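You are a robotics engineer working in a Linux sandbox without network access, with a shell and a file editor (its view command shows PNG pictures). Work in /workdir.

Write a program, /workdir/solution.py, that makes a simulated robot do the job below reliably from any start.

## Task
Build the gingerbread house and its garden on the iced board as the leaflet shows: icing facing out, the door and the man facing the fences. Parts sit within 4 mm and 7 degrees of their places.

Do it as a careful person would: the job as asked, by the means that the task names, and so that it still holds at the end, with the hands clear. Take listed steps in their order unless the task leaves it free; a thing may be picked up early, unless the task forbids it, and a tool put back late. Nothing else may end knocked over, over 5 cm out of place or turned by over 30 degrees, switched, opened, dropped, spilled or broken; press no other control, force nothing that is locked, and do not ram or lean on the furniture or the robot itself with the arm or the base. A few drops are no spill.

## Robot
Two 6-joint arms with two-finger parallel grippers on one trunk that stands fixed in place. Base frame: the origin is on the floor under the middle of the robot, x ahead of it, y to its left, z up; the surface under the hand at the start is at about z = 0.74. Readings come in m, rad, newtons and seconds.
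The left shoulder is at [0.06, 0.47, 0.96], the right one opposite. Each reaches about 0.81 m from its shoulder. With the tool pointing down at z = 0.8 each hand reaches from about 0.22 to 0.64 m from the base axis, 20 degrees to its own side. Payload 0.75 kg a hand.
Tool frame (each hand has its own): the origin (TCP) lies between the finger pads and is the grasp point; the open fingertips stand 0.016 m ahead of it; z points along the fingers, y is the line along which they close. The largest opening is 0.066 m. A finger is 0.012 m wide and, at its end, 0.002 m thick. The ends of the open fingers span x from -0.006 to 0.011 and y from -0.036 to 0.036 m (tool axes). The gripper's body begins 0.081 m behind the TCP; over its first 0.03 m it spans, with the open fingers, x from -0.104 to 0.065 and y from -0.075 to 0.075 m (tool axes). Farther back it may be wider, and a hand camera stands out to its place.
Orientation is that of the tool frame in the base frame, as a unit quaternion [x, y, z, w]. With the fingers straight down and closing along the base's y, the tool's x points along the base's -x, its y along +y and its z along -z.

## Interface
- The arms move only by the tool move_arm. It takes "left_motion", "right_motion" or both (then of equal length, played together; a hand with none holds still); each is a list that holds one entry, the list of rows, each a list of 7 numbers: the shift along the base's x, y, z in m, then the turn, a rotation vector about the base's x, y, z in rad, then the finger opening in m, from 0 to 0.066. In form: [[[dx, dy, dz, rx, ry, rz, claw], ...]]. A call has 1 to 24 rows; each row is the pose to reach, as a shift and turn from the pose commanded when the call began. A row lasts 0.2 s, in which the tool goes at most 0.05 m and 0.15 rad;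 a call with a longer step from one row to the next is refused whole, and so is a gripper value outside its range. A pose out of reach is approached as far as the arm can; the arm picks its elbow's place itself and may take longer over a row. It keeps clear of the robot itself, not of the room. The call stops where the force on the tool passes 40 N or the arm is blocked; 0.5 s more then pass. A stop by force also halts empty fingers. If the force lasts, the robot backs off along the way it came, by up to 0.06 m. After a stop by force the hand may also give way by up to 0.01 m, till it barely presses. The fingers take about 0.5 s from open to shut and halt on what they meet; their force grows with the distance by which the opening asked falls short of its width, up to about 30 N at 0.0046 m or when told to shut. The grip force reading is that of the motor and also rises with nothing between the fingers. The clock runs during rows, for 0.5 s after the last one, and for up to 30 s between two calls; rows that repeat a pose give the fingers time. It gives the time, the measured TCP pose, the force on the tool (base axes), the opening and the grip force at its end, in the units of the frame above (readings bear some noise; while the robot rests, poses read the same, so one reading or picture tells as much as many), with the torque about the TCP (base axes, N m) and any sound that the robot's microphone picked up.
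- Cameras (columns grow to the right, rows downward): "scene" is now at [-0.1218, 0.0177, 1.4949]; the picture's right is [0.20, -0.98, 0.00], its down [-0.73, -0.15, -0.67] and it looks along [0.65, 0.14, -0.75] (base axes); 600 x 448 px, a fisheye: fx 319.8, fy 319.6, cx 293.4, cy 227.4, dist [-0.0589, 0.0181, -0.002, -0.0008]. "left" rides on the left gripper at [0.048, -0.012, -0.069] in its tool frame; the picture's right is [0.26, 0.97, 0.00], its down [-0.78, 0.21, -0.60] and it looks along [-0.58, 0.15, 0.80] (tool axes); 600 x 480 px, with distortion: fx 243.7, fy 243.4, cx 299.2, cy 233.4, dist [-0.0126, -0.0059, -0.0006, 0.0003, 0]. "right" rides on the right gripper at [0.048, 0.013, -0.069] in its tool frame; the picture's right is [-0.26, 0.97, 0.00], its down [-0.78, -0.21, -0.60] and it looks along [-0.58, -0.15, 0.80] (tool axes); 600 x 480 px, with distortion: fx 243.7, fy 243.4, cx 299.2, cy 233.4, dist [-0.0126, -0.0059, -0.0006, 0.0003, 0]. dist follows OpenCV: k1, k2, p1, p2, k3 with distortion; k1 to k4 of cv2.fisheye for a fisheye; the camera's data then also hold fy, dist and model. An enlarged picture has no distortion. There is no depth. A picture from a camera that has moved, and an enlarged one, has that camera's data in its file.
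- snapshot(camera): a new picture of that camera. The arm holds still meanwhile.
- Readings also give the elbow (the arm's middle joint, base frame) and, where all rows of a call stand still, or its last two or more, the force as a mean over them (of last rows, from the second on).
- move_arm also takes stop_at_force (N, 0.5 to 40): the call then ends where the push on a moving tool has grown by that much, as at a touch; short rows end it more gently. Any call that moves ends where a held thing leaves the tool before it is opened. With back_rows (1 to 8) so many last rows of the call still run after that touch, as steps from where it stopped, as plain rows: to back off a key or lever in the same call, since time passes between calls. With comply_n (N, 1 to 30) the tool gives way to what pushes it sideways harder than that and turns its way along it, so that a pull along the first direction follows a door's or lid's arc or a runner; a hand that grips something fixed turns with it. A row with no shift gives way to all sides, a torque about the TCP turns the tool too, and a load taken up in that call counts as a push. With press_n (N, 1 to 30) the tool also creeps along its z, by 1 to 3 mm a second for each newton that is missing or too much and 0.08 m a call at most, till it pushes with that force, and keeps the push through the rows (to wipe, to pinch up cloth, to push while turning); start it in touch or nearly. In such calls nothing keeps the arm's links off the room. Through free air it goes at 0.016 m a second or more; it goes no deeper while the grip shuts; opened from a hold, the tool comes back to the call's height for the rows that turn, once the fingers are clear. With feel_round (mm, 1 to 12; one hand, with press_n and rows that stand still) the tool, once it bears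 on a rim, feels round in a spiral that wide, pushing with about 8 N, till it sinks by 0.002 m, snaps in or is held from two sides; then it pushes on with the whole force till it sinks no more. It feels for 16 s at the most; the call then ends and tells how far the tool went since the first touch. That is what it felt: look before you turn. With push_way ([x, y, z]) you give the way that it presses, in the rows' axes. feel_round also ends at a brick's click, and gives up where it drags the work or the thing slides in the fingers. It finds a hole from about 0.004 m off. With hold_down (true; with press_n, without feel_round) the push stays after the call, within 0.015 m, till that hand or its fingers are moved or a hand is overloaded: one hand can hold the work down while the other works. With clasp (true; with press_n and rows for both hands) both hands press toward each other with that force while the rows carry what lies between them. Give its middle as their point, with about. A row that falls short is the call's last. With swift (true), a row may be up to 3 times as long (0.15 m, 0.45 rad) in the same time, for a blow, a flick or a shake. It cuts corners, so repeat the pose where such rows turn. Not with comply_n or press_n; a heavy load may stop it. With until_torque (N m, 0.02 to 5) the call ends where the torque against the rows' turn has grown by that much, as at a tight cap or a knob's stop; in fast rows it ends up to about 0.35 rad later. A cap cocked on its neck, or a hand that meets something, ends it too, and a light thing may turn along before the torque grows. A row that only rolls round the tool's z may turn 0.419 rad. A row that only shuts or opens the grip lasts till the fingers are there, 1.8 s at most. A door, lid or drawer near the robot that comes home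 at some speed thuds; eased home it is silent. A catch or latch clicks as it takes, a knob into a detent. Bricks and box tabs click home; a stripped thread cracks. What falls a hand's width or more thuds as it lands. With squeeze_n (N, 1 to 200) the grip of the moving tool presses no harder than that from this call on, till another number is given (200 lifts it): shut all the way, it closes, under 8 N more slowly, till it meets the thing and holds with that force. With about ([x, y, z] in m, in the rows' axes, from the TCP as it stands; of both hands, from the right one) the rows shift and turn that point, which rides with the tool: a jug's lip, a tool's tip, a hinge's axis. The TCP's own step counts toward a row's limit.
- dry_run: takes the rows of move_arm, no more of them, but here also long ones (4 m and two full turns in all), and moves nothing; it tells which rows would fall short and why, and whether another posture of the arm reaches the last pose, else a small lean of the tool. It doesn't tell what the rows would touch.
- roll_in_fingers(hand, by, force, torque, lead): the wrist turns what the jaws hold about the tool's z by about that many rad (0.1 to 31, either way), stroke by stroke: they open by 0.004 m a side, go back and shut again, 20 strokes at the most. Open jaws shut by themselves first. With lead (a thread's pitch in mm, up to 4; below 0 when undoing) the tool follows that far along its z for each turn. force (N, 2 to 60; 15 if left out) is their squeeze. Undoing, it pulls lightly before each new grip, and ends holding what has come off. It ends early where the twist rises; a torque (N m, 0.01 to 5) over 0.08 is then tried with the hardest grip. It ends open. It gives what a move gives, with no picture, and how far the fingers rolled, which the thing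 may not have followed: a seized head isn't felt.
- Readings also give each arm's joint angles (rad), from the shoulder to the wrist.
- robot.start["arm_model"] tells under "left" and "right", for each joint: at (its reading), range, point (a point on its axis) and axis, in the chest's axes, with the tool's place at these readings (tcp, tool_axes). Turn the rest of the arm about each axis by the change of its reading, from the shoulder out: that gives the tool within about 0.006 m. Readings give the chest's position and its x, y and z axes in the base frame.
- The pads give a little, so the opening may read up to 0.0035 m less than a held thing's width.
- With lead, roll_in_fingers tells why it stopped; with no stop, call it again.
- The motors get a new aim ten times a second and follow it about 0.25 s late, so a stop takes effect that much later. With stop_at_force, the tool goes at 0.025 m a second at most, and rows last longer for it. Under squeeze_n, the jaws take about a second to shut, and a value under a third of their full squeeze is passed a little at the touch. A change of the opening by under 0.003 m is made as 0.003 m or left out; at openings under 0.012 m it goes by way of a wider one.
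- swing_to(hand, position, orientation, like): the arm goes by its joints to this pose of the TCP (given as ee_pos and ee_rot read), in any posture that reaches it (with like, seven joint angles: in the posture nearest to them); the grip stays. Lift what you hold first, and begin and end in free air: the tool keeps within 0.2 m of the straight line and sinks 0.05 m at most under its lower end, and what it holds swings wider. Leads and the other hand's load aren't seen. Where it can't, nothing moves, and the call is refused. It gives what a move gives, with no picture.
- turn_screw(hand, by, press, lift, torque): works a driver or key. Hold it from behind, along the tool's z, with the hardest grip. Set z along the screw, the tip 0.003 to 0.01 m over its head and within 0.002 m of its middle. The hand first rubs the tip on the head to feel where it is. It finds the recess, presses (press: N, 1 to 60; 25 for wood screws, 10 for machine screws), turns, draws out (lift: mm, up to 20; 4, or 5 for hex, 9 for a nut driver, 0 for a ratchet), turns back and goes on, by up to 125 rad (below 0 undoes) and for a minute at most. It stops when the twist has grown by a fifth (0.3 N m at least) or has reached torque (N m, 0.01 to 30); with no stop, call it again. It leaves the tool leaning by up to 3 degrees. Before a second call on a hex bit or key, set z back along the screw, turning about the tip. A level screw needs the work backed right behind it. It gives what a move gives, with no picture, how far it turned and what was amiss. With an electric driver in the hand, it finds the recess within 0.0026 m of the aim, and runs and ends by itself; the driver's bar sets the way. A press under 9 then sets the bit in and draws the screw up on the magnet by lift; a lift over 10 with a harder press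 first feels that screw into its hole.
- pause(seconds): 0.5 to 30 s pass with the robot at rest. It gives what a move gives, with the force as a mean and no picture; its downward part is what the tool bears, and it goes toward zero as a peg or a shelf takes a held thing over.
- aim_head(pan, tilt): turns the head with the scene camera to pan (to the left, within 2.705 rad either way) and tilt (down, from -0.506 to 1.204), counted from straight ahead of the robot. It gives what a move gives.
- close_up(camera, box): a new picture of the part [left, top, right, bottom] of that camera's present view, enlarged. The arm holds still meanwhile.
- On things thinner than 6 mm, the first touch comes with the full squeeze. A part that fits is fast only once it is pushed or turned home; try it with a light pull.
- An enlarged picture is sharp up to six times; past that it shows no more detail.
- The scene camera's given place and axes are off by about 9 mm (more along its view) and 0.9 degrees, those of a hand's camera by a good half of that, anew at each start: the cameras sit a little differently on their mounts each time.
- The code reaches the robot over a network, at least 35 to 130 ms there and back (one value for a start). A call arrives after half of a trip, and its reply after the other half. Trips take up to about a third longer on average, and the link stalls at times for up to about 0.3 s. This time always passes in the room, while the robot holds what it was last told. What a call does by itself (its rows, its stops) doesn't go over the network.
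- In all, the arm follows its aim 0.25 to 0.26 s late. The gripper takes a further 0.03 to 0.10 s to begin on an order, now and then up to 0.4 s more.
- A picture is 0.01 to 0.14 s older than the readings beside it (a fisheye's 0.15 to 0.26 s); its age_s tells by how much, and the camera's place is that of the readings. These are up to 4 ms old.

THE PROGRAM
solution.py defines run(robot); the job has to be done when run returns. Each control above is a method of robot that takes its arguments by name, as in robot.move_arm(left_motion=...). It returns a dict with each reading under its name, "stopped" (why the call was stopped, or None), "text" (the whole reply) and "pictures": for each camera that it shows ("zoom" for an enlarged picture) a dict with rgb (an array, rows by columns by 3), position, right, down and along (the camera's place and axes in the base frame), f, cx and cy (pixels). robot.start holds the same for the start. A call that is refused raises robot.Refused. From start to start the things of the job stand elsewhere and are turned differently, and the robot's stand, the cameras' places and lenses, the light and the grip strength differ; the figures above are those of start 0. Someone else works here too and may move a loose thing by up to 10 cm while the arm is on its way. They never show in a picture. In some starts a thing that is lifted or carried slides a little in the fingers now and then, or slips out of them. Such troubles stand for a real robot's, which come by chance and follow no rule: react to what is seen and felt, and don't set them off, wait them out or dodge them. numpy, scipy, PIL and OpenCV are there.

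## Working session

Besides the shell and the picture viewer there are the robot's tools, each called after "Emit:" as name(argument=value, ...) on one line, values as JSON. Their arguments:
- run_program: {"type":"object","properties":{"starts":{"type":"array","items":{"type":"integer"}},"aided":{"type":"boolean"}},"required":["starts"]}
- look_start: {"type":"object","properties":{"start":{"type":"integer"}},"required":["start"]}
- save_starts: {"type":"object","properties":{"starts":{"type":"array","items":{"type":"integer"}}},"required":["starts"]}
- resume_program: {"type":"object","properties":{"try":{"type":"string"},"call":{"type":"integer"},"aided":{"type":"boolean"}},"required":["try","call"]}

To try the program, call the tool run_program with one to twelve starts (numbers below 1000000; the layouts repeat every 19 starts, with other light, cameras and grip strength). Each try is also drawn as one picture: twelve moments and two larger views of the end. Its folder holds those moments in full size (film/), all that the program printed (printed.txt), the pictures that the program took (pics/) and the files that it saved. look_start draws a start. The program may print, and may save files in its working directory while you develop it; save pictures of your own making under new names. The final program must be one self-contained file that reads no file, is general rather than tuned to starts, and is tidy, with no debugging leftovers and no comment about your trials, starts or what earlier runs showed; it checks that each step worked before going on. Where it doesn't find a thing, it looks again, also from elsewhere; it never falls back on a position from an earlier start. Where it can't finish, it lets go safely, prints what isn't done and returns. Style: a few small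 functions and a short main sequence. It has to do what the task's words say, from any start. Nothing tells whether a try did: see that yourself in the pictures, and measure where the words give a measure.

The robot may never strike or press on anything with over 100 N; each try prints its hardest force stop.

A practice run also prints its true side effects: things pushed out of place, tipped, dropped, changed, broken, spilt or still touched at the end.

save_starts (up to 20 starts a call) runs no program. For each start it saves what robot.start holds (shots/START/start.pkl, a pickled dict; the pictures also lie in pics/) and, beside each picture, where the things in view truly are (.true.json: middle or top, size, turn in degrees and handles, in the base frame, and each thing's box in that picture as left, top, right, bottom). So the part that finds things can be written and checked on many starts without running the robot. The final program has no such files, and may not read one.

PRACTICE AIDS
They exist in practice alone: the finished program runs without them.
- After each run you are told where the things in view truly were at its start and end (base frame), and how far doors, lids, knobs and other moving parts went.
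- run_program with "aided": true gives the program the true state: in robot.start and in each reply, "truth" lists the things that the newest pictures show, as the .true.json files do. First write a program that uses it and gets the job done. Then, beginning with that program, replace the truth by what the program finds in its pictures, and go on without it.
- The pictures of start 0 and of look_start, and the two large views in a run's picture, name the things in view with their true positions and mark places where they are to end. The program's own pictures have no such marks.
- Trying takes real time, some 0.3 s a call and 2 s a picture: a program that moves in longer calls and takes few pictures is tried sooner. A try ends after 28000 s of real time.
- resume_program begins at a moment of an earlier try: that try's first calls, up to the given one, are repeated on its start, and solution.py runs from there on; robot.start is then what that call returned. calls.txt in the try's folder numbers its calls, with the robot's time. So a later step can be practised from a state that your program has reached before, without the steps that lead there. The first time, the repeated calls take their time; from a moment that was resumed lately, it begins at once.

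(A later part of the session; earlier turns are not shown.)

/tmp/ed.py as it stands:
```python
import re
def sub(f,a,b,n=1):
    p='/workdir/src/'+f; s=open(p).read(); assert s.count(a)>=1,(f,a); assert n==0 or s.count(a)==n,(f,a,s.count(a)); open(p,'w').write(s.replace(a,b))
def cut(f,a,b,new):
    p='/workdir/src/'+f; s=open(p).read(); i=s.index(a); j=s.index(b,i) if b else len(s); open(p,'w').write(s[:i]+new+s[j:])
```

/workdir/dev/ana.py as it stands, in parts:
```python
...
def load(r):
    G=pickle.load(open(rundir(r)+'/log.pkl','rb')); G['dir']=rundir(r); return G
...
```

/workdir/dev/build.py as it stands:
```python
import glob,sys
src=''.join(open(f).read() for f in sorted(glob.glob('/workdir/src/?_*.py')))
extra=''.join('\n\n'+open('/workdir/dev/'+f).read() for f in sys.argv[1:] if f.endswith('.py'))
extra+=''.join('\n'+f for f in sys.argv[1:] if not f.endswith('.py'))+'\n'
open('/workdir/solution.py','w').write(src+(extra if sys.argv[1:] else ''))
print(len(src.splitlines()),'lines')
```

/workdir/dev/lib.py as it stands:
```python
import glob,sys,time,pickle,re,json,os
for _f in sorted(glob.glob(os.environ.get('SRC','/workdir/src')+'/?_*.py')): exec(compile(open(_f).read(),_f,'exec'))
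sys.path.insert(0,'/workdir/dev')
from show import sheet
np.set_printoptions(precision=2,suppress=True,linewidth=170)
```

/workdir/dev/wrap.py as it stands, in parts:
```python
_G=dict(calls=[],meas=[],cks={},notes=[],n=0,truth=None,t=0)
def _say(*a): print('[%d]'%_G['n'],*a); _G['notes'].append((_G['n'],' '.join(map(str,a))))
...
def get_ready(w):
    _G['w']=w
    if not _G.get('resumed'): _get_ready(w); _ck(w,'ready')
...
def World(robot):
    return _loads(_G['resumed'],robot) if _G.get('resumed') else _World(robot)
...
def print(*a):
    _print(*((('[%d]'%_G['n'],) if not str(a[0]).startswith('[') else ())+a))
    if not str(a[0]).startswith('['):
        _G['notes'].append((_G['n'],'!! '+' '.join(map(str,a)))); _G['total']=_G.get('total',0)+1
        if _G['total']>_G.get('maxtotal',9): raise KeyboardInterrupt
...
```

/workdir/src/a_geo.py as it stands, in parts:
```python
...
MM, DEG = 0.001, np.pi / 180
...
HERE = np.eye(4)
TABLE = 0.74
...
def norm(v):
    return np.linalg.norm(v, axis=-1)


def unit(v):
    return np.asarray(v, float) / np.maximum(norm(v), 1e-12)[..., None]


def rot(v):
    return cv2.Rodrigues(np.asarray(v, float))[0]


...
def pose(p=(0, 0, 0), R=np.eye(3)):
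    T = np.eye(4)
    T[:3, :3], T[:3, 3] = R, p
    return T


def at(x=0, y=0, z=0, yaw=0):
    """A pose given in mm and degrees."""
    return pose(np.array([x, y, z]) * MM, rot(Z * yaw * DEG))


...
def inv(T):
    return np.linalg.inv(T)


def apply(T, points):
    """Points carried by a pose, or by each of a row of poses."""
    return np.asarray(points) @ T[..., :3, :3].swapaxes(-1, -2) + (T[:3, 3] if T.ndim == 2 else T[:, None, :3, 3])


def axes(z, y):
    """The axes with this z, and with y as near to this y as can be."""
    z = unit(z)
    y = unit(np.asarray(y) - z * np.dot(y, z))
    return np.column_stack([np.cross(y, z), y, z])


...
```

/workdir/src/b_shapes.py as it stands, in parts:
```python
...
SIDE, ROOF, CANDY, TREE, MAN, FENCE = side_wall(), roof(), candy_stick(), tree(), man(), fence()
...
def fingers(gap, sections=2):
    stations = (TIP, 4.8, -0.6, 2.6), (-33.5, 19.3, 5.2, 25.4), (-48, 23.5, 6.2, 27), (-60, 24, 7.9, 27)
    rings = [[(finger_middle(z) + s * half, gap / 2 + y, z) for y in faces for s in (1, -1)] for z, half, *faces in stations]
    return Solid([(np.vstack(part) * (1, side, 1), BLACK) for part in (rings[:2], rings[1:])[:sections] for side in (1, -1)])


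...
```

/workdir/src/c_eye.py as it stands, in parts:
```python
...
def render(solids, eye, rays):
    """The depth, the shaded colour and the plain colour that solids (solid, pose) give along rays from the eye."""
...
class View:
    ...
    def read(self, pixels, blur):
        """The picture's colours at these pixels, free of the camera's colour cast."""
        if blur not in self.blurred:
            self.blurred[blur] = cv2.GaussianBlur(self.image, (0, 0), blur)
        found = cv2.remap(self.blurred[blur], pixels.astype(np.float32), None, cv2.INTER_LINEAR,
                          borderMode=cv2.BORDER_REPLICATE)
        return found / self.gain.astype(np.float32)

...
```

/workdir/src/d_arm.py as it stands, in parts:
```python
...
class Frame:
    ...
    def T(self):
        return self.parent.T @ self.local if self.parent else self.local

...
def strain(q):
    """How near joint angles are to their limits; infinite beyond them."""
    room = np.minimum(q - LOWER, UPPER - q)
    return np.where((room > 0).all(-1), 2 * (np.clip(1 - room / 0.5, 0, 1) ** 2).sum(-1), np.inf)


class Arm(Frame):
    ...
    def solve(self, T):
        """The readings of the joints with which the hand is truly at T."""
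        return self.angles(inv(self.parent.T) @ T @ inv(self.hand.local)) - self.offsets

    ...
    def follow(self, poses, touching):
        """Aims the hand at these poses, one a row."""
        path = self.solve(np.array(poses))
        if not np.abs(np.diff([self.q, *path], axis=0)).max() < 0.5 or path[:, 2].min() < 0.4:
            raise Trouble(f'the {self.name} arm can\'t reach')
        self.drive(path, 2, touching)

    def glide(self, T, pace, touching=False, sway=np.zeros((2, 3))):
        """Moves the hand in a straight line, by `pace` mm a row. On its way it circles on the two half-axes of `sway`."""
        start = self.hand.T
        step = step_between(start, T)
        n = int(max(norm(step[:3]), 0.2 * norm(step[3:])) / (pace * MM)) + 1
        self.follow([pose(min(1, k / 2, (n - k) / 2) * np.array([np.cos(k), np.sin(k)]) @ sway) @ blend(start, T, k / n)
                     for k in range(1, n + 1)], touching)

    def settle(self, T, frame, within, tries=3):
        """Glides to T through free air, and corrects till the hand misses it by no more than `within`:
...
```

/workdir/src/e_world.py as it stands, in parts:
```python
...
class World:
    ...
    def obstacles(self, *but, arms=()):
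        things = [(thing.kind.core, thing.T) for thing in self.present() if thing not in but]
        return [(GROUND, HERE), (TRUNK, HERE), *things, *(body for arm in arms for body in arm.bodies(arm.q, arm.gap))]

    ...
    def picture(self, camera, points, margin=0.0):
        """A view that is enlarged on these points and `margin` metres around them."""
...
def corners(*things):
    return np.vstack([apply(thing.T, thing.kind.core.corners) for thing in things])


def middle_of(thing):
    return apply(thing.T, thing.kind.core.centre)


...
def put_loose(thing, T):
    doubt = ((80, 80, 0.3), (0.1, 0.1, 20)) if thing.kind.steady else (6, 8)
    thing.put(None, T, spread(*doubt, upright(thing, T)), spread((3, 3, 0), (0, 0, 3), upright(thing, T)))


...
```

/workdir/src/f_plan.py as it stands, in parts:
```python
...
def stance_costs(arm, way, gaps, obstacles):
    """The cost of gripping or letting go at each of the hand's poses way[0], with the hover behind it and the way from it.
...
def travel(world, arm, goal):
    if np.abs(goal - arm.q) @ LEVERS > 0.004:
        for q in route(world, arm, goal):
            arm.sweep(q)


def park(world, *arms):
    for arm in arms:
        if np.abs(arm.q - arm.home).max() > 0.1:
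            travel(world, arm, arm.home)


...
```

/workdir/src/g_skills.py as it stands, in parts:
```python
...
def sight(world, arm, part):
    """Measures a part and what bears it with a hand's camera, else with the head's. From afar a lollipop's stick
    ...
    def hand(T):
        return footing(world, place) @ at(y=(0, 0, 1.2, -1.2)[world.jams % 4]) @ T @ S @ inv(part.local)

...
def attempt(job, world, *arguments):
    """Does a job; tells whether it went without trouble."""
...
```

Emit:
run_program(starts=[171,178,180], aided=true)

```text
start 171: the program ran to its end; ended at 298 s after 109 calls; force stops 0; side effects: none; picture: runs/021_start171/film.png
truly, at the start (base frame, m): iced board middle [0.498, -0.078, 0.756], turned -90.0 degrees; gingerbread door gable middle [0.552, 0.199, 0.812], turned -85.0 degrees; gingerbread window gable middle [0.623, 0.206, 0.812], turned -85.0 degrees; gingerbread side wall middle [0.413, 0.187, 0.783], turned -85.0 degrees; gingerbread side wall middle [0.483, 0.193, 0.783], turned -85.0 degrees; gingerbread roof middle [0.405, 0.412, 0.754], turned -114.0 degrees; gingerbread roof middle [0.748, 0.36, 0.754], turned 51.0 degrees; biscuit tree middle [0.625, -0.343, 0.793], turned -98.0 degrees; biscuit tree middle [0.613, -0.426, 0.793], turned -98.0 degrees; gingerbread man middle [0.535, -0.372, 0.786], turned -98.0 degrees; wafer fence middle [0.457, -0.319, 0.772], turned -98.0 degrees; wafer fence middle [0.445, -0.402, 0.772], turned -98.0 degrees; red lollipop middle [0.799, -0.422, 0.748], turned 64.0 degrees; yellow lollipop middle [0.498, -0.486, 0.748], turned 122.0 degrees; candy stick middle [0.57, -0.519, 0.758], turned -94.0 degrees; trimmings stand middle [0.535,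 -0.372, 0.754], turned -98.0 degrees
truly, at the end (base frame, m): iced board middle [0.498, -0.078, 0.756], turned -90.0 degrees; gingerbread door gable middle [0.552, 0.199, 0.812], turned -85.0 degrees; gingerbread window gable middle [0.623, 0.206, 0.812], turned -85.0 degrees; gingerbread side wall middle [0.413, 0.187, 0.783], turned -85.0 degrees; gingerbread side wall middle [0.483, 0.193, 0.783], turned -85.0 degrees; gingerbread roof middle [0.405, 0.412, 0.754], turned -114.0 degrees; gingerbread roof middle [0.752, 0.359, 0.754], turned 51.0 degrees; biscuit tree middle [0.625, -0.343, 0.793], turned -98.0 degrees; biscuit tree middle [0.613, -0.426, 0.793], turned -98.0 degrees; gingerbread man middle [0.535, -0.372, 0.786], turned -98.0 degrees; wafer fence middle [0.457, -0.319, 0.772], turned -98.0 degrees; wafer fence middle [0.445, -0.402, 0.772], turned -98.0 degrees; red lollipop middle [0.799, -0.422, 0.748], turned 64.0 degrees; yellow lollipop middle [0.498, -0.486, 0.748], turned 122.0 degrees; candy stick middle [0.57, -0.519, 0.758], turned -94.0 degrees; wall stand middle [0.518, 0.196, 0.751], turned -85.0 degrees
[65] drag 14 (array([-0.05,  0.01,  0.  ]), array([ 0.7 , -0.43, -0.57])) from [0.76 0.35 0.75]
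[83] now True [0.76 0.35 0.75] [([0.405, 0.412, 0.754], -114.0), ([0.749, 0.36, 0.754], 51.0)]
[83] drag 20 (array([-0.05,  0.01,  0.  ]), array([ 0.69,  0.15, -0.71])) from [0.76 0.35 0.75]
[97] now True [0.76 0.35 0.75] [([0.405, 0.412, 0.754], -114.0), ([0.752, 0.359, 0.754], 51.0)]
[97] drag 10 (array([-0.05,  0.01,  0.  ]), array([ 0.7 , -0.43, -0.57])) from [0.76 0.35 0.75]
[109] now True [0.76 0.35 0.75] [([0.405, 0.412, 0.754], -114.0), ([0.752, 0.359, 0.754], 51.0)]
calls 109 sim 298 s real 729 s cpu 96 s

start 178: the program ran to its end; ended at 319 s after 115 calls; force stops 0; side effects: none; picture: runs/021_start178/film.png
truly, at the start (base frame, m): iced board middle [0.498, -0.007, 0.756], turned -90.0 degrees; gingerbread door gable middle [0.537, 0.243, 0.812], turned -90.0 degrees; gingerbread window gable middle [0.608, 0.243, 0.812], turned -90.0 degrees; gingerbread side wall middle [0.398, 0.243, 0.783], turned -90.0 degrees; gingerbread side wall middle [0.468, 0.243, 0.783], turned -90.0 degrees; gingerbread roof middle [0.426, 0.435, 0.754], turned -95.0 degrees; gingerbread roof middle [0.756, 0.422, 0.754], turned 176.0 degrees; biscuit tree middle [0.637, -0.257, 0.793], turned -87.0 degrees; biscuit tree middle [0.64, -0.341, 0.793], turned -87.0 degrees; gingerbread man middle [0.553, -0.303, 0.786], turned -87.0 degrees; wafer fence middle [0.467, -0.265, 0.772], turned -87.0 degrees; wafer fence middle [0.47, -0.348, 0.772], turned -87.0 degrees; red lollipop middle [0.349, -0.207, 0.748], turned 16.0 degrees; yellow lollipop middle [0.497, -0.449, 0.759], turned 125.0 degrees; candy stick middle [0.564, -0.447, 0.758], turned -103.0 degrees; trimmings stand middle [0.553, -0.303, 0.754], turned -87.0 degrees
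truly, at the end (base frame, m): iced board middle [0.498, -0.007, 0.756], turned -90.0 degrees; gingerbread door gable middle [0.537, 0.243, 0.812], turned -90.0 degrees; gingerbread window gable middle [0.608, 0.243, 0.812], turned -90.0 degrees; gingerbread side wall middle [0.398, 0.243, 0.783], turned -90.0 degrees; gingerbread side wall middle [0.468, 0.243, 0.783], turned -90.0 degrees; gingerbread roof middle [0.426, 0.435, 0.754], turned -95.0 degrees; gingerbread roof middle [0.737, 0.429, 0.754], turned -175.0 degrees; biscuit tree middle [0.637, -0.257, 0.793], turned -87.0 degrees; biscuit tree middle [0.64, -0.341, 0.793], turned -87.0 degrees; gingerbread man middle [0.553, -0.303, 0.786], turned -87.0 degrees; wafer fence middle [0.467, -0.265, 0.772], turned -87.0 degrees; wafer fence middle [0.47, -0.348, 0.772], turned -87.0 degrees; red lollipop middle [0.349, -0.207, 0.748], turned 16.0 degrees; yellow lollipop middle [0.497, -0.449, 0.759], turned 125.0 degrees; candy stick middle [0.564, -0.447, 0.758], turned -103.0 degrees; wall stand middle [0.503, 0.243, 0.751], turned -90.0 degrees
[71] drag 14 (array([-0.05,  0.  ,  0.  ]), array([ 0.64, -0.31, -0.71])) from [0.76 0.42 0.75]
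[87] now True [0.76 0.42 0.75] [([0.426, 0.435, 0.754], -95.0), ([0.757, 0.421, 0.754], 176.0)]
[87] drag 20 (array([-0.05,  0.  ,  0.  ]), array([ 0.67,  0.22, -0.71])) from [0.76 0.42 0.75]
[102] now True [0.77 0.42 0.75] [([0.426, 0.435, 0.754], -95.0), ([0.76, 0.421, 0.754], 177.0)]
[102] drag 10 (array([-0.05,  0.  ,  0.  ]), array([ 0.64, -0.31, -0.71])) from [0.77 0.42 0.75]
[115] now True [0.74 0.43 0.75] [([0.426, 0.435, 0.754], -95.0), ([0.737, 0.429, 0.754], -175.0)]
calls 115 sim 319 s real 763 s cpu 101 s

start 180: the program ran to its end; ended at 399 s after 134 calls; force stops 0; side effects: none; picture: runs/021_start180/film.png
truly, at the start (base frame, m): iced board middle [0.533, -0.042, 0.756], turned -90.0 degrees; gingerbread door gable middle [0.579, 0.214, 0.812], turned -100.0 degrees; gingerbread window gable middle [0.649, 0.202, 0.812], turned -100.0 degrees; gingerbread side wall middle [0.442, 0.238, 0.783], turned -100.0 degrees; gingerbread side wall middle [0.511, 0.226, 0.783], turned -100.0 degrees; gingerbread roof middle [0.418, 0.406, 0.754], turned -31.0 degrees; gingerbread roof middle [0.771, 0.365, 0.754], turned -11.0 degrees; biscuit tree middle [0.651, -0.302, 0.793], turned -101.0 degrees; biscuit tree middle [0.635, -0.385, 0.793], turned -101.0 degrees; gingerbread man middle [0.559, -0.328, 0.786], turned -101.0 degrees; wafer fence middle [0.484, -0.27, 0.772], turned -101.0 degrees; wafer fence middle [0.468, -0.353, 0.772], turned -101.0 degrees; red lollipop middle [0.436, -0.396, 0.754], turned 41.0 degrees; yellow lollipop middle [0.483, -0.219, 0.748], turned -86.0 degrees; candy stick middle [0.42, -0.474, 0.758], turned -56.0 degrees; trimmings stand middle [0.559, -0.328, 0.754], turned -101.0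 degrees
truly, at the end (base frame, m): iced board middle [0.533, -0.042, 0.756], turned -90.0 degrees; gingerbread door gable middle [0.579, 0.214, 0.812], turned -100.0 degrees; gingerbread window gable middle [0.649, 0.202, 0.812], turned -100.0 degrees; gingerbread side wall middle [0.442, 0.238, 0.783], turned -100.0 degrees; gingerbread side wall middle [0.511, 0.226, 0.783], turned -100.0 degrees; gingerbread roof middle [0.418, 0.406, 0.754], turned -31.0 degrees; gingerbread roof middle [0.779, 0.364, 0.754], turned -11.0 degrees; biscuit tree middle [0.651, -0.302, 0.793], turned -101.0 degrees; biscuit tree middle [0.635, -0.385, 0.793], turned -101.0 degrees; gingerbread man middle [0.559, -0.328, 0.786], turned -101.0 degrees; wafer fence middle [0.484, -0.27, 0.772], turned -101.0 degrees; wafer fence middle [0.468, -0.353, 0.772], turned -101.0 degrees; red lollipop middle [0.436, -0.396, 0.754], turned 41.0 degrees; yellow lollipop middle [0.483, -0.219, 0.748], turned -86.0 degrees; candy stick middle [0.42, -0.474, 0.758], turned -56.0 degrees; wall stand middle [0.545, 0.22, 0.751], turned -100.0 degrees
[101] drag 14 (array([-0.05,  0.01,  0.  ]), array([ 0.61, -0.35, -0.71])) from [0.77 0.37 0.75]
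[114] now True [0.77 0.37 0.75] [([0.418, 0.406, 0.754], -31.0), ([0.775, 0.364, 0.754], -11.0)]
[114] drag 20 (array([-0.05,  0.01,  0.  ]), array([ 0.69,  0.17, -0.71])) from [0.77 0.37 0.75]
[128] now True [0.78 0.37 0.75] [([0.418, 0.406, 0.754], -31.0), ([0.779, 0.364, 0.754], -11.0)]
[128] drag 10 (array([-0.05,  0.01,  0.  ]), array([ 0.61, -0.35, -0.71])) from [0.78 0.37 0.75]
[134] something holds the left hand back
[134] now True [0.78 0.37 0.75] [([0.418, 0.406, 0.754], -31.0), ([0.779, 0.364, 0.754], -11.0)]
calls 134 sim 399 s real 947 s cpu 138 s
```

```bash
cd /workdir; cat > dev/x5.py <<'E'
def _main(robot):
    w=World(robot); get_ready(w); arm=w.arms[0]; park(w,arm.other)
    part=max((t for t in w.things if t.kind is ROOF),key=lambda t:t.T[0,3])
    def tr():
        c=[x for x in _G['truth'] or [] if 'roof' in x['name'] and x['centre'][0]>0.55]
        return np.r_[np.array(c[0]['centre'][:2])/MM,c[0]['yaw']] if c else np.zeros(3)*np.nan
    for gap,depth,tilt,mode in ((24,1,42,'top'),(24,3,42,'top'),(24,5,42,'top'),(4,1,42,'top'),(4,3,42,'top'),(4,6,42,'top'),(24,2,36,'top'),(24,2,52,'top'),(2,6,42,'hole'),(2,9,42,'hole')):
        spot=np.r_[middle_of(part)[:2],TABLE+4*MM]; home=unit((arm.shoulder[:3,3]-spot)*(1,1,0))
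        rim=spot+home*(0.2-render([(ROOF.core,part.T)],spot+0.2*home,-home[None])[0][0])
        touch=rim-0.02*home if mode=='top' else max(apply(part.T,np.array([(0,0.046,0),(0,-0.046,0)])),key=lambda p:p@home)-1*MM*home
        touch[2]=part.T[2,3]+8*MM
        hands=np.array([pose(R=rot(h*DEG*Z)@axes(-home-np.tan(tilt*DEG)*Z,s*np.cross(home,Z))) for h in (0,10,-10,20,-20) for s in (1,-1)])
        hands=np.array([pose(touch-min(apply(H,fingers(gap).corners*(1,0,1)),key=lambda p:p[2]))@H for H in hands])
        costs=stance_costs(arm,np.array([at(z=3)@hands,pose(0.03*home)@at(z=3)@hands]),np.full(len(hands),gap),w.obstacles(part))+strain(arm.solve(at(z=-depth)@hands))
        if not costs.min()<np.inf: _say('no stance',gap,depth,tilt,mode); continue
        G=inv(part.T)@hands[costs.argmin()]; arm.claw=gap
        try:
            travel(w,arm,arm.solve(part.T@G@at(z=-40)))
            for back in -20,-4:
                sight(w,arm,part); arm.settle(part.T@G@at(z=back),HERE,(3,3,1.2,3))
            sight(w,arm,part); t0=tr(); start=part.T@G; shift=0.02*home
            stroke=np.outer(np.r_[0,0,np.linspace(0,1,9),1,1],shift)-np.outer(np.r_[0,[depth]*10,0,-6],MM*Z)
            arm.follow([pose(s)@start for s in stroke[:7]],True); F=_G['calls'][-1][3]['left_wrist_force']; z=(arm.hand.T[2,3]-start[2,3])/MM
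            arm.follow([pose(s)@start for s in stroke[7:]],True)
            arm.glide(arm.hand.T@at(z=-30),8,True)
            w.picture(w.scene,corners(part),0.03); t1=tr()
            _say(gap,depth,tilt,mode,'moved %.0f'%((t1-t0)[:2]@home[:2]),t1-t0,'F',F,'z %.1f'%z,'r %.3f'%norm((arm.shoulder[:3,3]-spot)[:2]))
            put_loose(part,pose(np.r_[(t1-t0)[:2]*MM,0])@part.T@at(yaw=(t1-t0)[2]) if np.isfinite(t1-t0).all() else part.T); sight(w,arm,part)
        except Trouble as e: _say(gap,depth,tilt,mode,e); attempt(recover,w,part)
E
python dev/build.py keep.py wrap.py x5.py; timeout 100 python dev/ana.py 021:180 ls 0 101 | cut -c1-3000
```

```text
2122 lines
0:n6 s leaflet + 0.72/327 0.72/327 d4.8,2.4 | 1:n7 s iced boar + 0.53/450 d1.6,0.7 | 2:n8 s wall stan + 0.76/450 0.68/450 d15.2,1.3 | 3:n9 s trimmings NO 0.49/425 | 4:n10 s candy res NO 0.18/97 | 5:n11 s candy res NO 0.20/99 | 6:n12 s candy res NO 0.10/230 | 7:n13 s trimmings NO 0.49/450 | 8:n14 s candy res NO 0.43/133 | 9:n15 s candy res NO 0.18/110 | 10:n16 s candy res NO 0.09/231 | 11:n17 s candy res NO 0.23/136 | 12:n18 s candy res + 0.63/116 0.85/195 d3.9,1.0 | 13:n20 s trimmings NO 0.50/450 | 14:n23 r trimmings + 0.66/450 0.70/450 d18.0,3.8 | 15:n25 l fingers + 0.83/80 0.89/283 d0.0,0.0 | 16:n26 l iced boar + 0.82/450 0.82/450 d13.8,0.7 | 17:n29 l fingers + 0.94/263 d0.6,0.1 | 18:n30 l iced boar + 0.90/450 0.89/450 d0.2,0.0 | 19:n34 l fingers + 0.94/302 d0.1,0.0 | 20:n35 l iced boar + 0.84/450 0.82/450 d1.3,0.3 | 21:n38 l fingers + 0.98/288 d0.1,0.0 | 22:n39 l iced boar + 0.89/450 d0.2,0.0 | 23:n43 r fingers + 0.89/293 0.98/288 d2.5,0.2 | 24:n44 r iced boar + 0.91/450 0.91/450 d2.1,0.3 | 25:n47 r fingers + 0.94/276 d0.3,0.1 | 26:n48 r iced boar + 0.82/450 d0.4,0.1 | 27:n52 r fingers + 0.85/289 d0.1,0.0 |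 28:n53 r iced boar + 0.88/450 d0.3,0.0 | 29:n56 r fingers + 0.96/280 d0.0,0.0 | 30:n57 r iced boar + 0.92/450 d0.3,0.0 | 32:n61 s roof + 0.90/450 0.85/450 d1.0,0.5 | 31:n63 l roof + 0.92/450 0.91/450 d4.5,3.7 | 34:n66 s roof + 0.83/450 0.83/450 d2.1,0.7 | 33:n69 l roof + 0.92/432 d1.1,1.6 | 36:n84 s red lolli + 0.91/153 0.90/150 d6.4,2.8 | 35:n86 r red lolli + 0.81/184 0.70/189 d3.4,7.8 | 38:n99 s yellow lo + 0.82/163 0.81/161 d1.1,3.0 | 37:n101 r yellow lo + 0.93/167 0.90/168 d3.3,2.6
#101 drag 14 (array([-0.05,  0.01,  0.  ]), array([ 0.61, -0.35, -0.71])) from [0.77 0.37 0.75]
```

Emit:
run_program(starts=[171,178,180], aided=true)

```text
start 171: the program ran to its end; ended at 362 s after 202 calls; force stops 0; side effects: none; picture: runs/022_start171/film.png
truly, at the start (base frame, m): iced board middle [0.498, -0.078, 0.756], turned -90.0 degrees; gingerbread door gable middle [0.552, 0.199, 0.812], turned -85.0 degrees; gingerbread window gable middle [0.623, 0.206, 0.812], turned -85.0 degrees; gingerbread side wall middle [0.413, 0.187, 0.783], turned -85.0 degrees; gingerbread side wall middle [0.483, 0.193, 0.783], turned -85.0 degrees; gingerbread roof middle [0.405, 0.412, 0.754], turned -114.0 degrees; gingerbread roof middle [0.748, 0.36, 0.754], turned 51.0 degrees; biscuit tree middle [0.625, -0.343, 0.793], turned -98.0 degrees; biscuit tree middle [0.613, -0.426, 0.793], turned -98.0 degrees; gingerbread man middle [0.535, -0.372, 0.786], turned -98.0 degrees; wafer fence middle [0.457, -0.319, 0.772], turned -98.0 degrees; wafer fence middle [0.445, -0.402, 0.772], turned -98.0 degrees; red lollipop middle [0.799, -0.422, 0.748], turned 64.0 degrees; yellow lollipop middle [0.498, -0.486, 0.748], turned 122.0 degrees; candy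 stick middle [0.57, -0.519, 0.758], turned -94.0 degrees; trimmings stand middle [0.535, -0.372, 0.754], turned -98.0 degrees
truly, at the end (base frame, m): iced board middle [0.498, -0.078, 0.756], turned -90.0 degrees; gingerbread door gable middle [0.552, 0.199, 0.812], turned -85.0 degrees; gingerbread window gable middle [0.623, 0.206, 0.812], turned -85.0 degrees; gingerbread side wall middle [0.413, 0.187, 0.783], turned -85.0 degrees; gingerbread side wall middle [0.483, 0.193, 0.783], turned -85.0 degrees; gingerbread roof middle [0.405, 0.412, 0.754], turned -114.0 degrees; gingerbread roof middle [0.725, 0.364, 0.754], turned 55.0 degrees; biscuit tree middle [0.625, -0.343, 0.793], turned -98.0 degrees; biscuit tree middle [0.613, -0.426, 0.793], turned -98.0 degrees; gingerbread man middle [0.535, -0.372, 0.786], turned -98.0 degrees; wafer fence middle [0.457, -0.319, 0.772], turned -98.0 degrees; wafer fence middle [0.445, -0.402, 0.772], turned -98.0 degrees; red lollipop middle [0.799, -0.422, 0.748], turned 64.0 degrees; yellow lollipop middle [0.498, -0.486, 0.748], turned 122.0 degrees; candy stick middle [0.57, -0.519, 0.758], turned -94.0 degrees; wall stand middle [0.518, 0.196, 0.751], turned -85.0 degrees
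[77] 24 1 42 top moved 0 [0. 0. 0.] F [2.9, -0.5, -1.0] z 1.2 r 0.708
[93] 24 3 42 top moved 0 [0. 0. 0.] F [3.5, -0.4, -1.2] z 1.3 r 0.707
[105] 24 5 42 top moved 0 [0. 0. 0.] F [4.1, -0.6, -0.4] z 1.2 r 0.707
[121] 4 1 42 top moved 0 [0. 0. 0.] F [3.8, -1.2, -2.6] z 1.5 r 0.707
[136] 4 3 42 top moved 1 [-1.  0.  0.] F [4.3, -0.9, -2.1] z 1.3 r 0.708
[149] 4 6 42 top moved -1 [1. 0. 0.] F [4.0, -0.7, -1.0] z 1.3 r 0.707
[162] 24 2 36 top moved 0 [0. 0. 0.] F [3.9, -0.1, -1.8] z 1.4 r 0.708
[177] 24 2 52 top moved 10 [-10.   1.   1.] F [5.8, -1.2, -1.4] z 1.5 r 0.708
[190] 2 6 42 hole moved 13 [-13.   3.   3.] F [4.7, -0.6, -1.7] z -2.1 r 0.699
[196] 2 9 42 hole something holds the left hand back
calls 202 sim 362 s real 1038 s cpu 92 s

start 178: the program ran to its end; ended at 443 s after 211 calls; force stops 0; side effects: none; picture: runs/022_start178/film.png
truly, at the start (base frame, m): iced board middle [0.498, -0.007, 0.756], turned -90.0 degrees; gingerbread door gable middle [0.537, 0.243, 0.812], turned -90.0 degrees; gingerbread window gable middle [0.608, 0.243, 0.812], turned -90.0 degrees; gingerbread side wall middle [0.398, 0.243, 0.783], turned -90.0 degrees; gingerbread side wall middle [0.468, 0.243, 0.783], turned -90.0 degrees; gingerbread roof middle [0.426, 0.435, 0.754], turned -95.0 degrees; gingerbread roof middle [0.756, 0.422, 0.754], turned 176.0 degrees; biscuit tree middle [0.637, -0.257, 0.793], turned -87.0 degrees; biscuit tree middle [0.64, -0.341, 0.793], turned -87.0 degrees; gingerbread man middle [0.553, -0.303, 0.786], turned -87.0 degrees; wafer fence middle [0.467, -0.265, 0.772], turned -87.0 degrees; wafer fence middle [0.47, -0.348, 0.772], turned -87.0 degrees; red lollipop middle [0.349, -0.207, 0.748],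 turned 16.0 degrees; yellow lollipop middle [0.497, -0.449, 0.759], turned 125.0 degrees; candy stick middle [0.564, -0.447, 0.758], turned -103.0 degrees; trimmings stand middle [0.553, -0.303, 0.754], turned -87.0 degrees
truly, at the end (base frame, m): iced board middle [0.498, -0.007, 0.756], turned -90.0 degrees; gingerbread door gable middle [0.537, 0.243, 0.812], turned -90.0 degrees; gingerbread window gable middle [0.608, 0.243, 0.812], turned -90.0 degrees; gingerbread side wall middle [0.398, 0.243, 0.783], turned -90.0 degrees; gingerbread side wall middle [0.468, 0.243, 0.783], turned -90.0 degrees; gingerbread roof middle [0.426, 0.435, 0.754], turned -95.0 degrees; gingerbread roof middle [0.733, 0.424, 0.754], turned -173.0 degrees; biscuit tree middle [0.637, -0.257, 0.793], turned -87.0 degrees; biscuit tree middle [0.64, -0.341, 0.793], turned -87.0 degrees; gingerbread man middle [0.553, -0.303, 0.786], turned -87.0 degrees; wafer fence middle [0.467, -0.265, 0.772], turned -87.0 degrees; wafer fence middle [0.47, -0.348, 0.772], turned -87.0 degrees; red lollipop middle [0.349, -0.207, 0.748], turned 16.0 degrees; yellow lollipop middle [0.497, -0.449, 0.759], turned 125.0 degrees; candy stick middle [0.564, -0.447, 0.758], turned -103.0 degrees; wall stand middle [0.503, 0.243, 0.751], turned -90.0 degrees
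[80] 24 1 42 top something holds the left hand back
[99] 24 3 42 top moved 0 [0. 0. 0.] F [4.5, 0.3, -0.3] z 0.6 r 0.703
[112] 24 5 42 top moved 0 [0. 0. 0.] F [4.7, 0.6, -0.1] z 0.2 r 0.703
[125] 4 1 42 top moved 2 [-2.  0.  0.] F [4.4, 0.6, -2.3] z 0.1 r 0.703
[137] 4 3 42 top moved -1 [1. 0. 0.] F [4.1, -0.3, -1.2] z 0.4 r 0.702
[143] 4 6 42 top something holds the left hand back
[165] 24 2 36 top moved 1 [-1.  0.  0.] F [4.8, 0.1, -2.1] z 0.6 r 0.702
[173] 24 2 52 top something holds the left hand back
[195] 2 6 42 hole moved 11 [ -11.    1. -356.] F [7.0, 0.5, -2.2] z -2.5 r 0.701
[210] 2 9 42 hole moved 10 [-10.   1.   7.] F [5.1, 0.4, -1.0] z -2.1 r 0.690
calls 211 sim 442 s real 1276 s cpu 115 s

start 180: the program ran to its end; ended at 543 s after 241 calls; force stops 0; side effects: none; picture: runs/022_start180/film.png
truly, at the start (base frame, m): iced board middle [0.533, -0.042, 0.756], turned -90.0 degrees; gingerbread door gable middle [0.579, 0.214, 0.812], turned -100.0 degrees; gingerbread window gable middle [0.649, 0.202, 0.812], turned -100.0 degrees; gingerbread side wall middle [0.442, 0.238, 0.783], turned -100.0 degrees; gingerbread side wall middle [0.511, 0.226, 0.783], turned -100.0 degrees; gingerbread roof middle [0.418, 0.406, 0.754], turned -31.0 degrees; gingerbread roof middle [0.771, 0.365, 0.754], turned -11.0 degrees; biscuit tree middle [0.651, -0.302, 0.793], turned -101.0 degrees; biscuit tree middle [0.635, -0.385, 0.793], turned -101.0 degrees; gingerbread man middle [0.559, -0.328, 0.786], turned -101.0 degrees; wafer fence middle [0.484, -0.27, 0.772], turned -101.0 degrees; wafer fence middle [0.468, -0.353, 0.772], turned -101.0 degrees; red lollipop middle [0.436, -0.396, 0.754], turned 41.0 degrees; yellow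 lollipop middle [0.483, -0.219, 0.748], turned -86.0 degrees; candy stick middle [0.42, -0.474, 0.758], turned -56.0 degrees; trimmings stand middle [0.559, -0.328, 0.754], turned -101.0 degrees
truly, at the end (base frame, m): iced board middle [0.533, -0.042, 0.756], turned -90.0 degrees; gingerbread door gable middle [0.579, 0.214, 0.812], turned -100.0 degrees; gingerbread window gable middle [0.649, 0.202, 0.812], turned -100.0 degrees; gingerbread side wall middle [0.442, 0.238, 0.783], turned -100.0 degrees; gingerbread side wall middle [0.511, 0.226, 0.783], turned -100.0 degrees; gingerbread roof middle [0.418, 0.406, 0.754], turned -31.0 degrees; gingerbread roof middle [0.741, 0.368, 0.754], turned -23.0 degrees; biscuit tree middle [0.651, -0.302, 0.793], turned -101.0 degrees; biscuit tree middle [0.635, -0.385, 0.793], turned -101.0 degrees; gingerbread man middle [0.559, -0.328, 0.786], turned -101.0 degrees; wafer fence middle [0.484, -0.27, 0.772], turned -101.0 degrees; wafer fence middle [0.468, -0.353, 0.772], turned -101.0 degrees; red lollipop middle [0.436, -0.396, 0.754], turned 41.0 degrees; yellow lollipop middle [0.483, -0.219, 0.748], turned -86.0 degrees; candy stick middle [0.42, -0.474, 0.758], turned -56.0 degrees; wall stand middle [0.545, 0.22, 0.751], turned -100.0 degrees
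[108] 24 1 42 top something holds the left hand back
[130] 24 3 42 top moved -1 [1. 0. 0.] F [5.6, -0.1, -1.8] z 1.2 r 0.718
[141] 24 5 42 top moved 0 [0. 0. 0.] F [4.9, 0.0, -0.9] z 1.1 r 0.719
[151] 4 1 42 top something holds the left hand back
[173] 4 3 42 top moved 0 [0. 0. 0.] F [5.2, -0.2, -1.3] z 1.5 r 0.719
[186] 4 6 42 top moved 0 [0. 0. 0.] F [4.2, -1.5, -0.3] z 1.1 r 0.719
[194] 24 2 36 top something holds the left hand back
[212] 24 2 52 top moved 11 [-11.   0.  -2.] F [6.9, 0.7, -1.2] z 2.2 r 0.719
[227] 2 6 42 hole moved 9 [-9.  2. -4.] F [5.7, -1.1, -3.1] z -1.5 r 0.708
[240] 2 9 42 hole moved 11 [-11.   1.  -6.] F [4.0, -0.8, 0.0] z -2.4 r 0.699
calls 241 sim 543 s real 1545 s cpu 176 s
```

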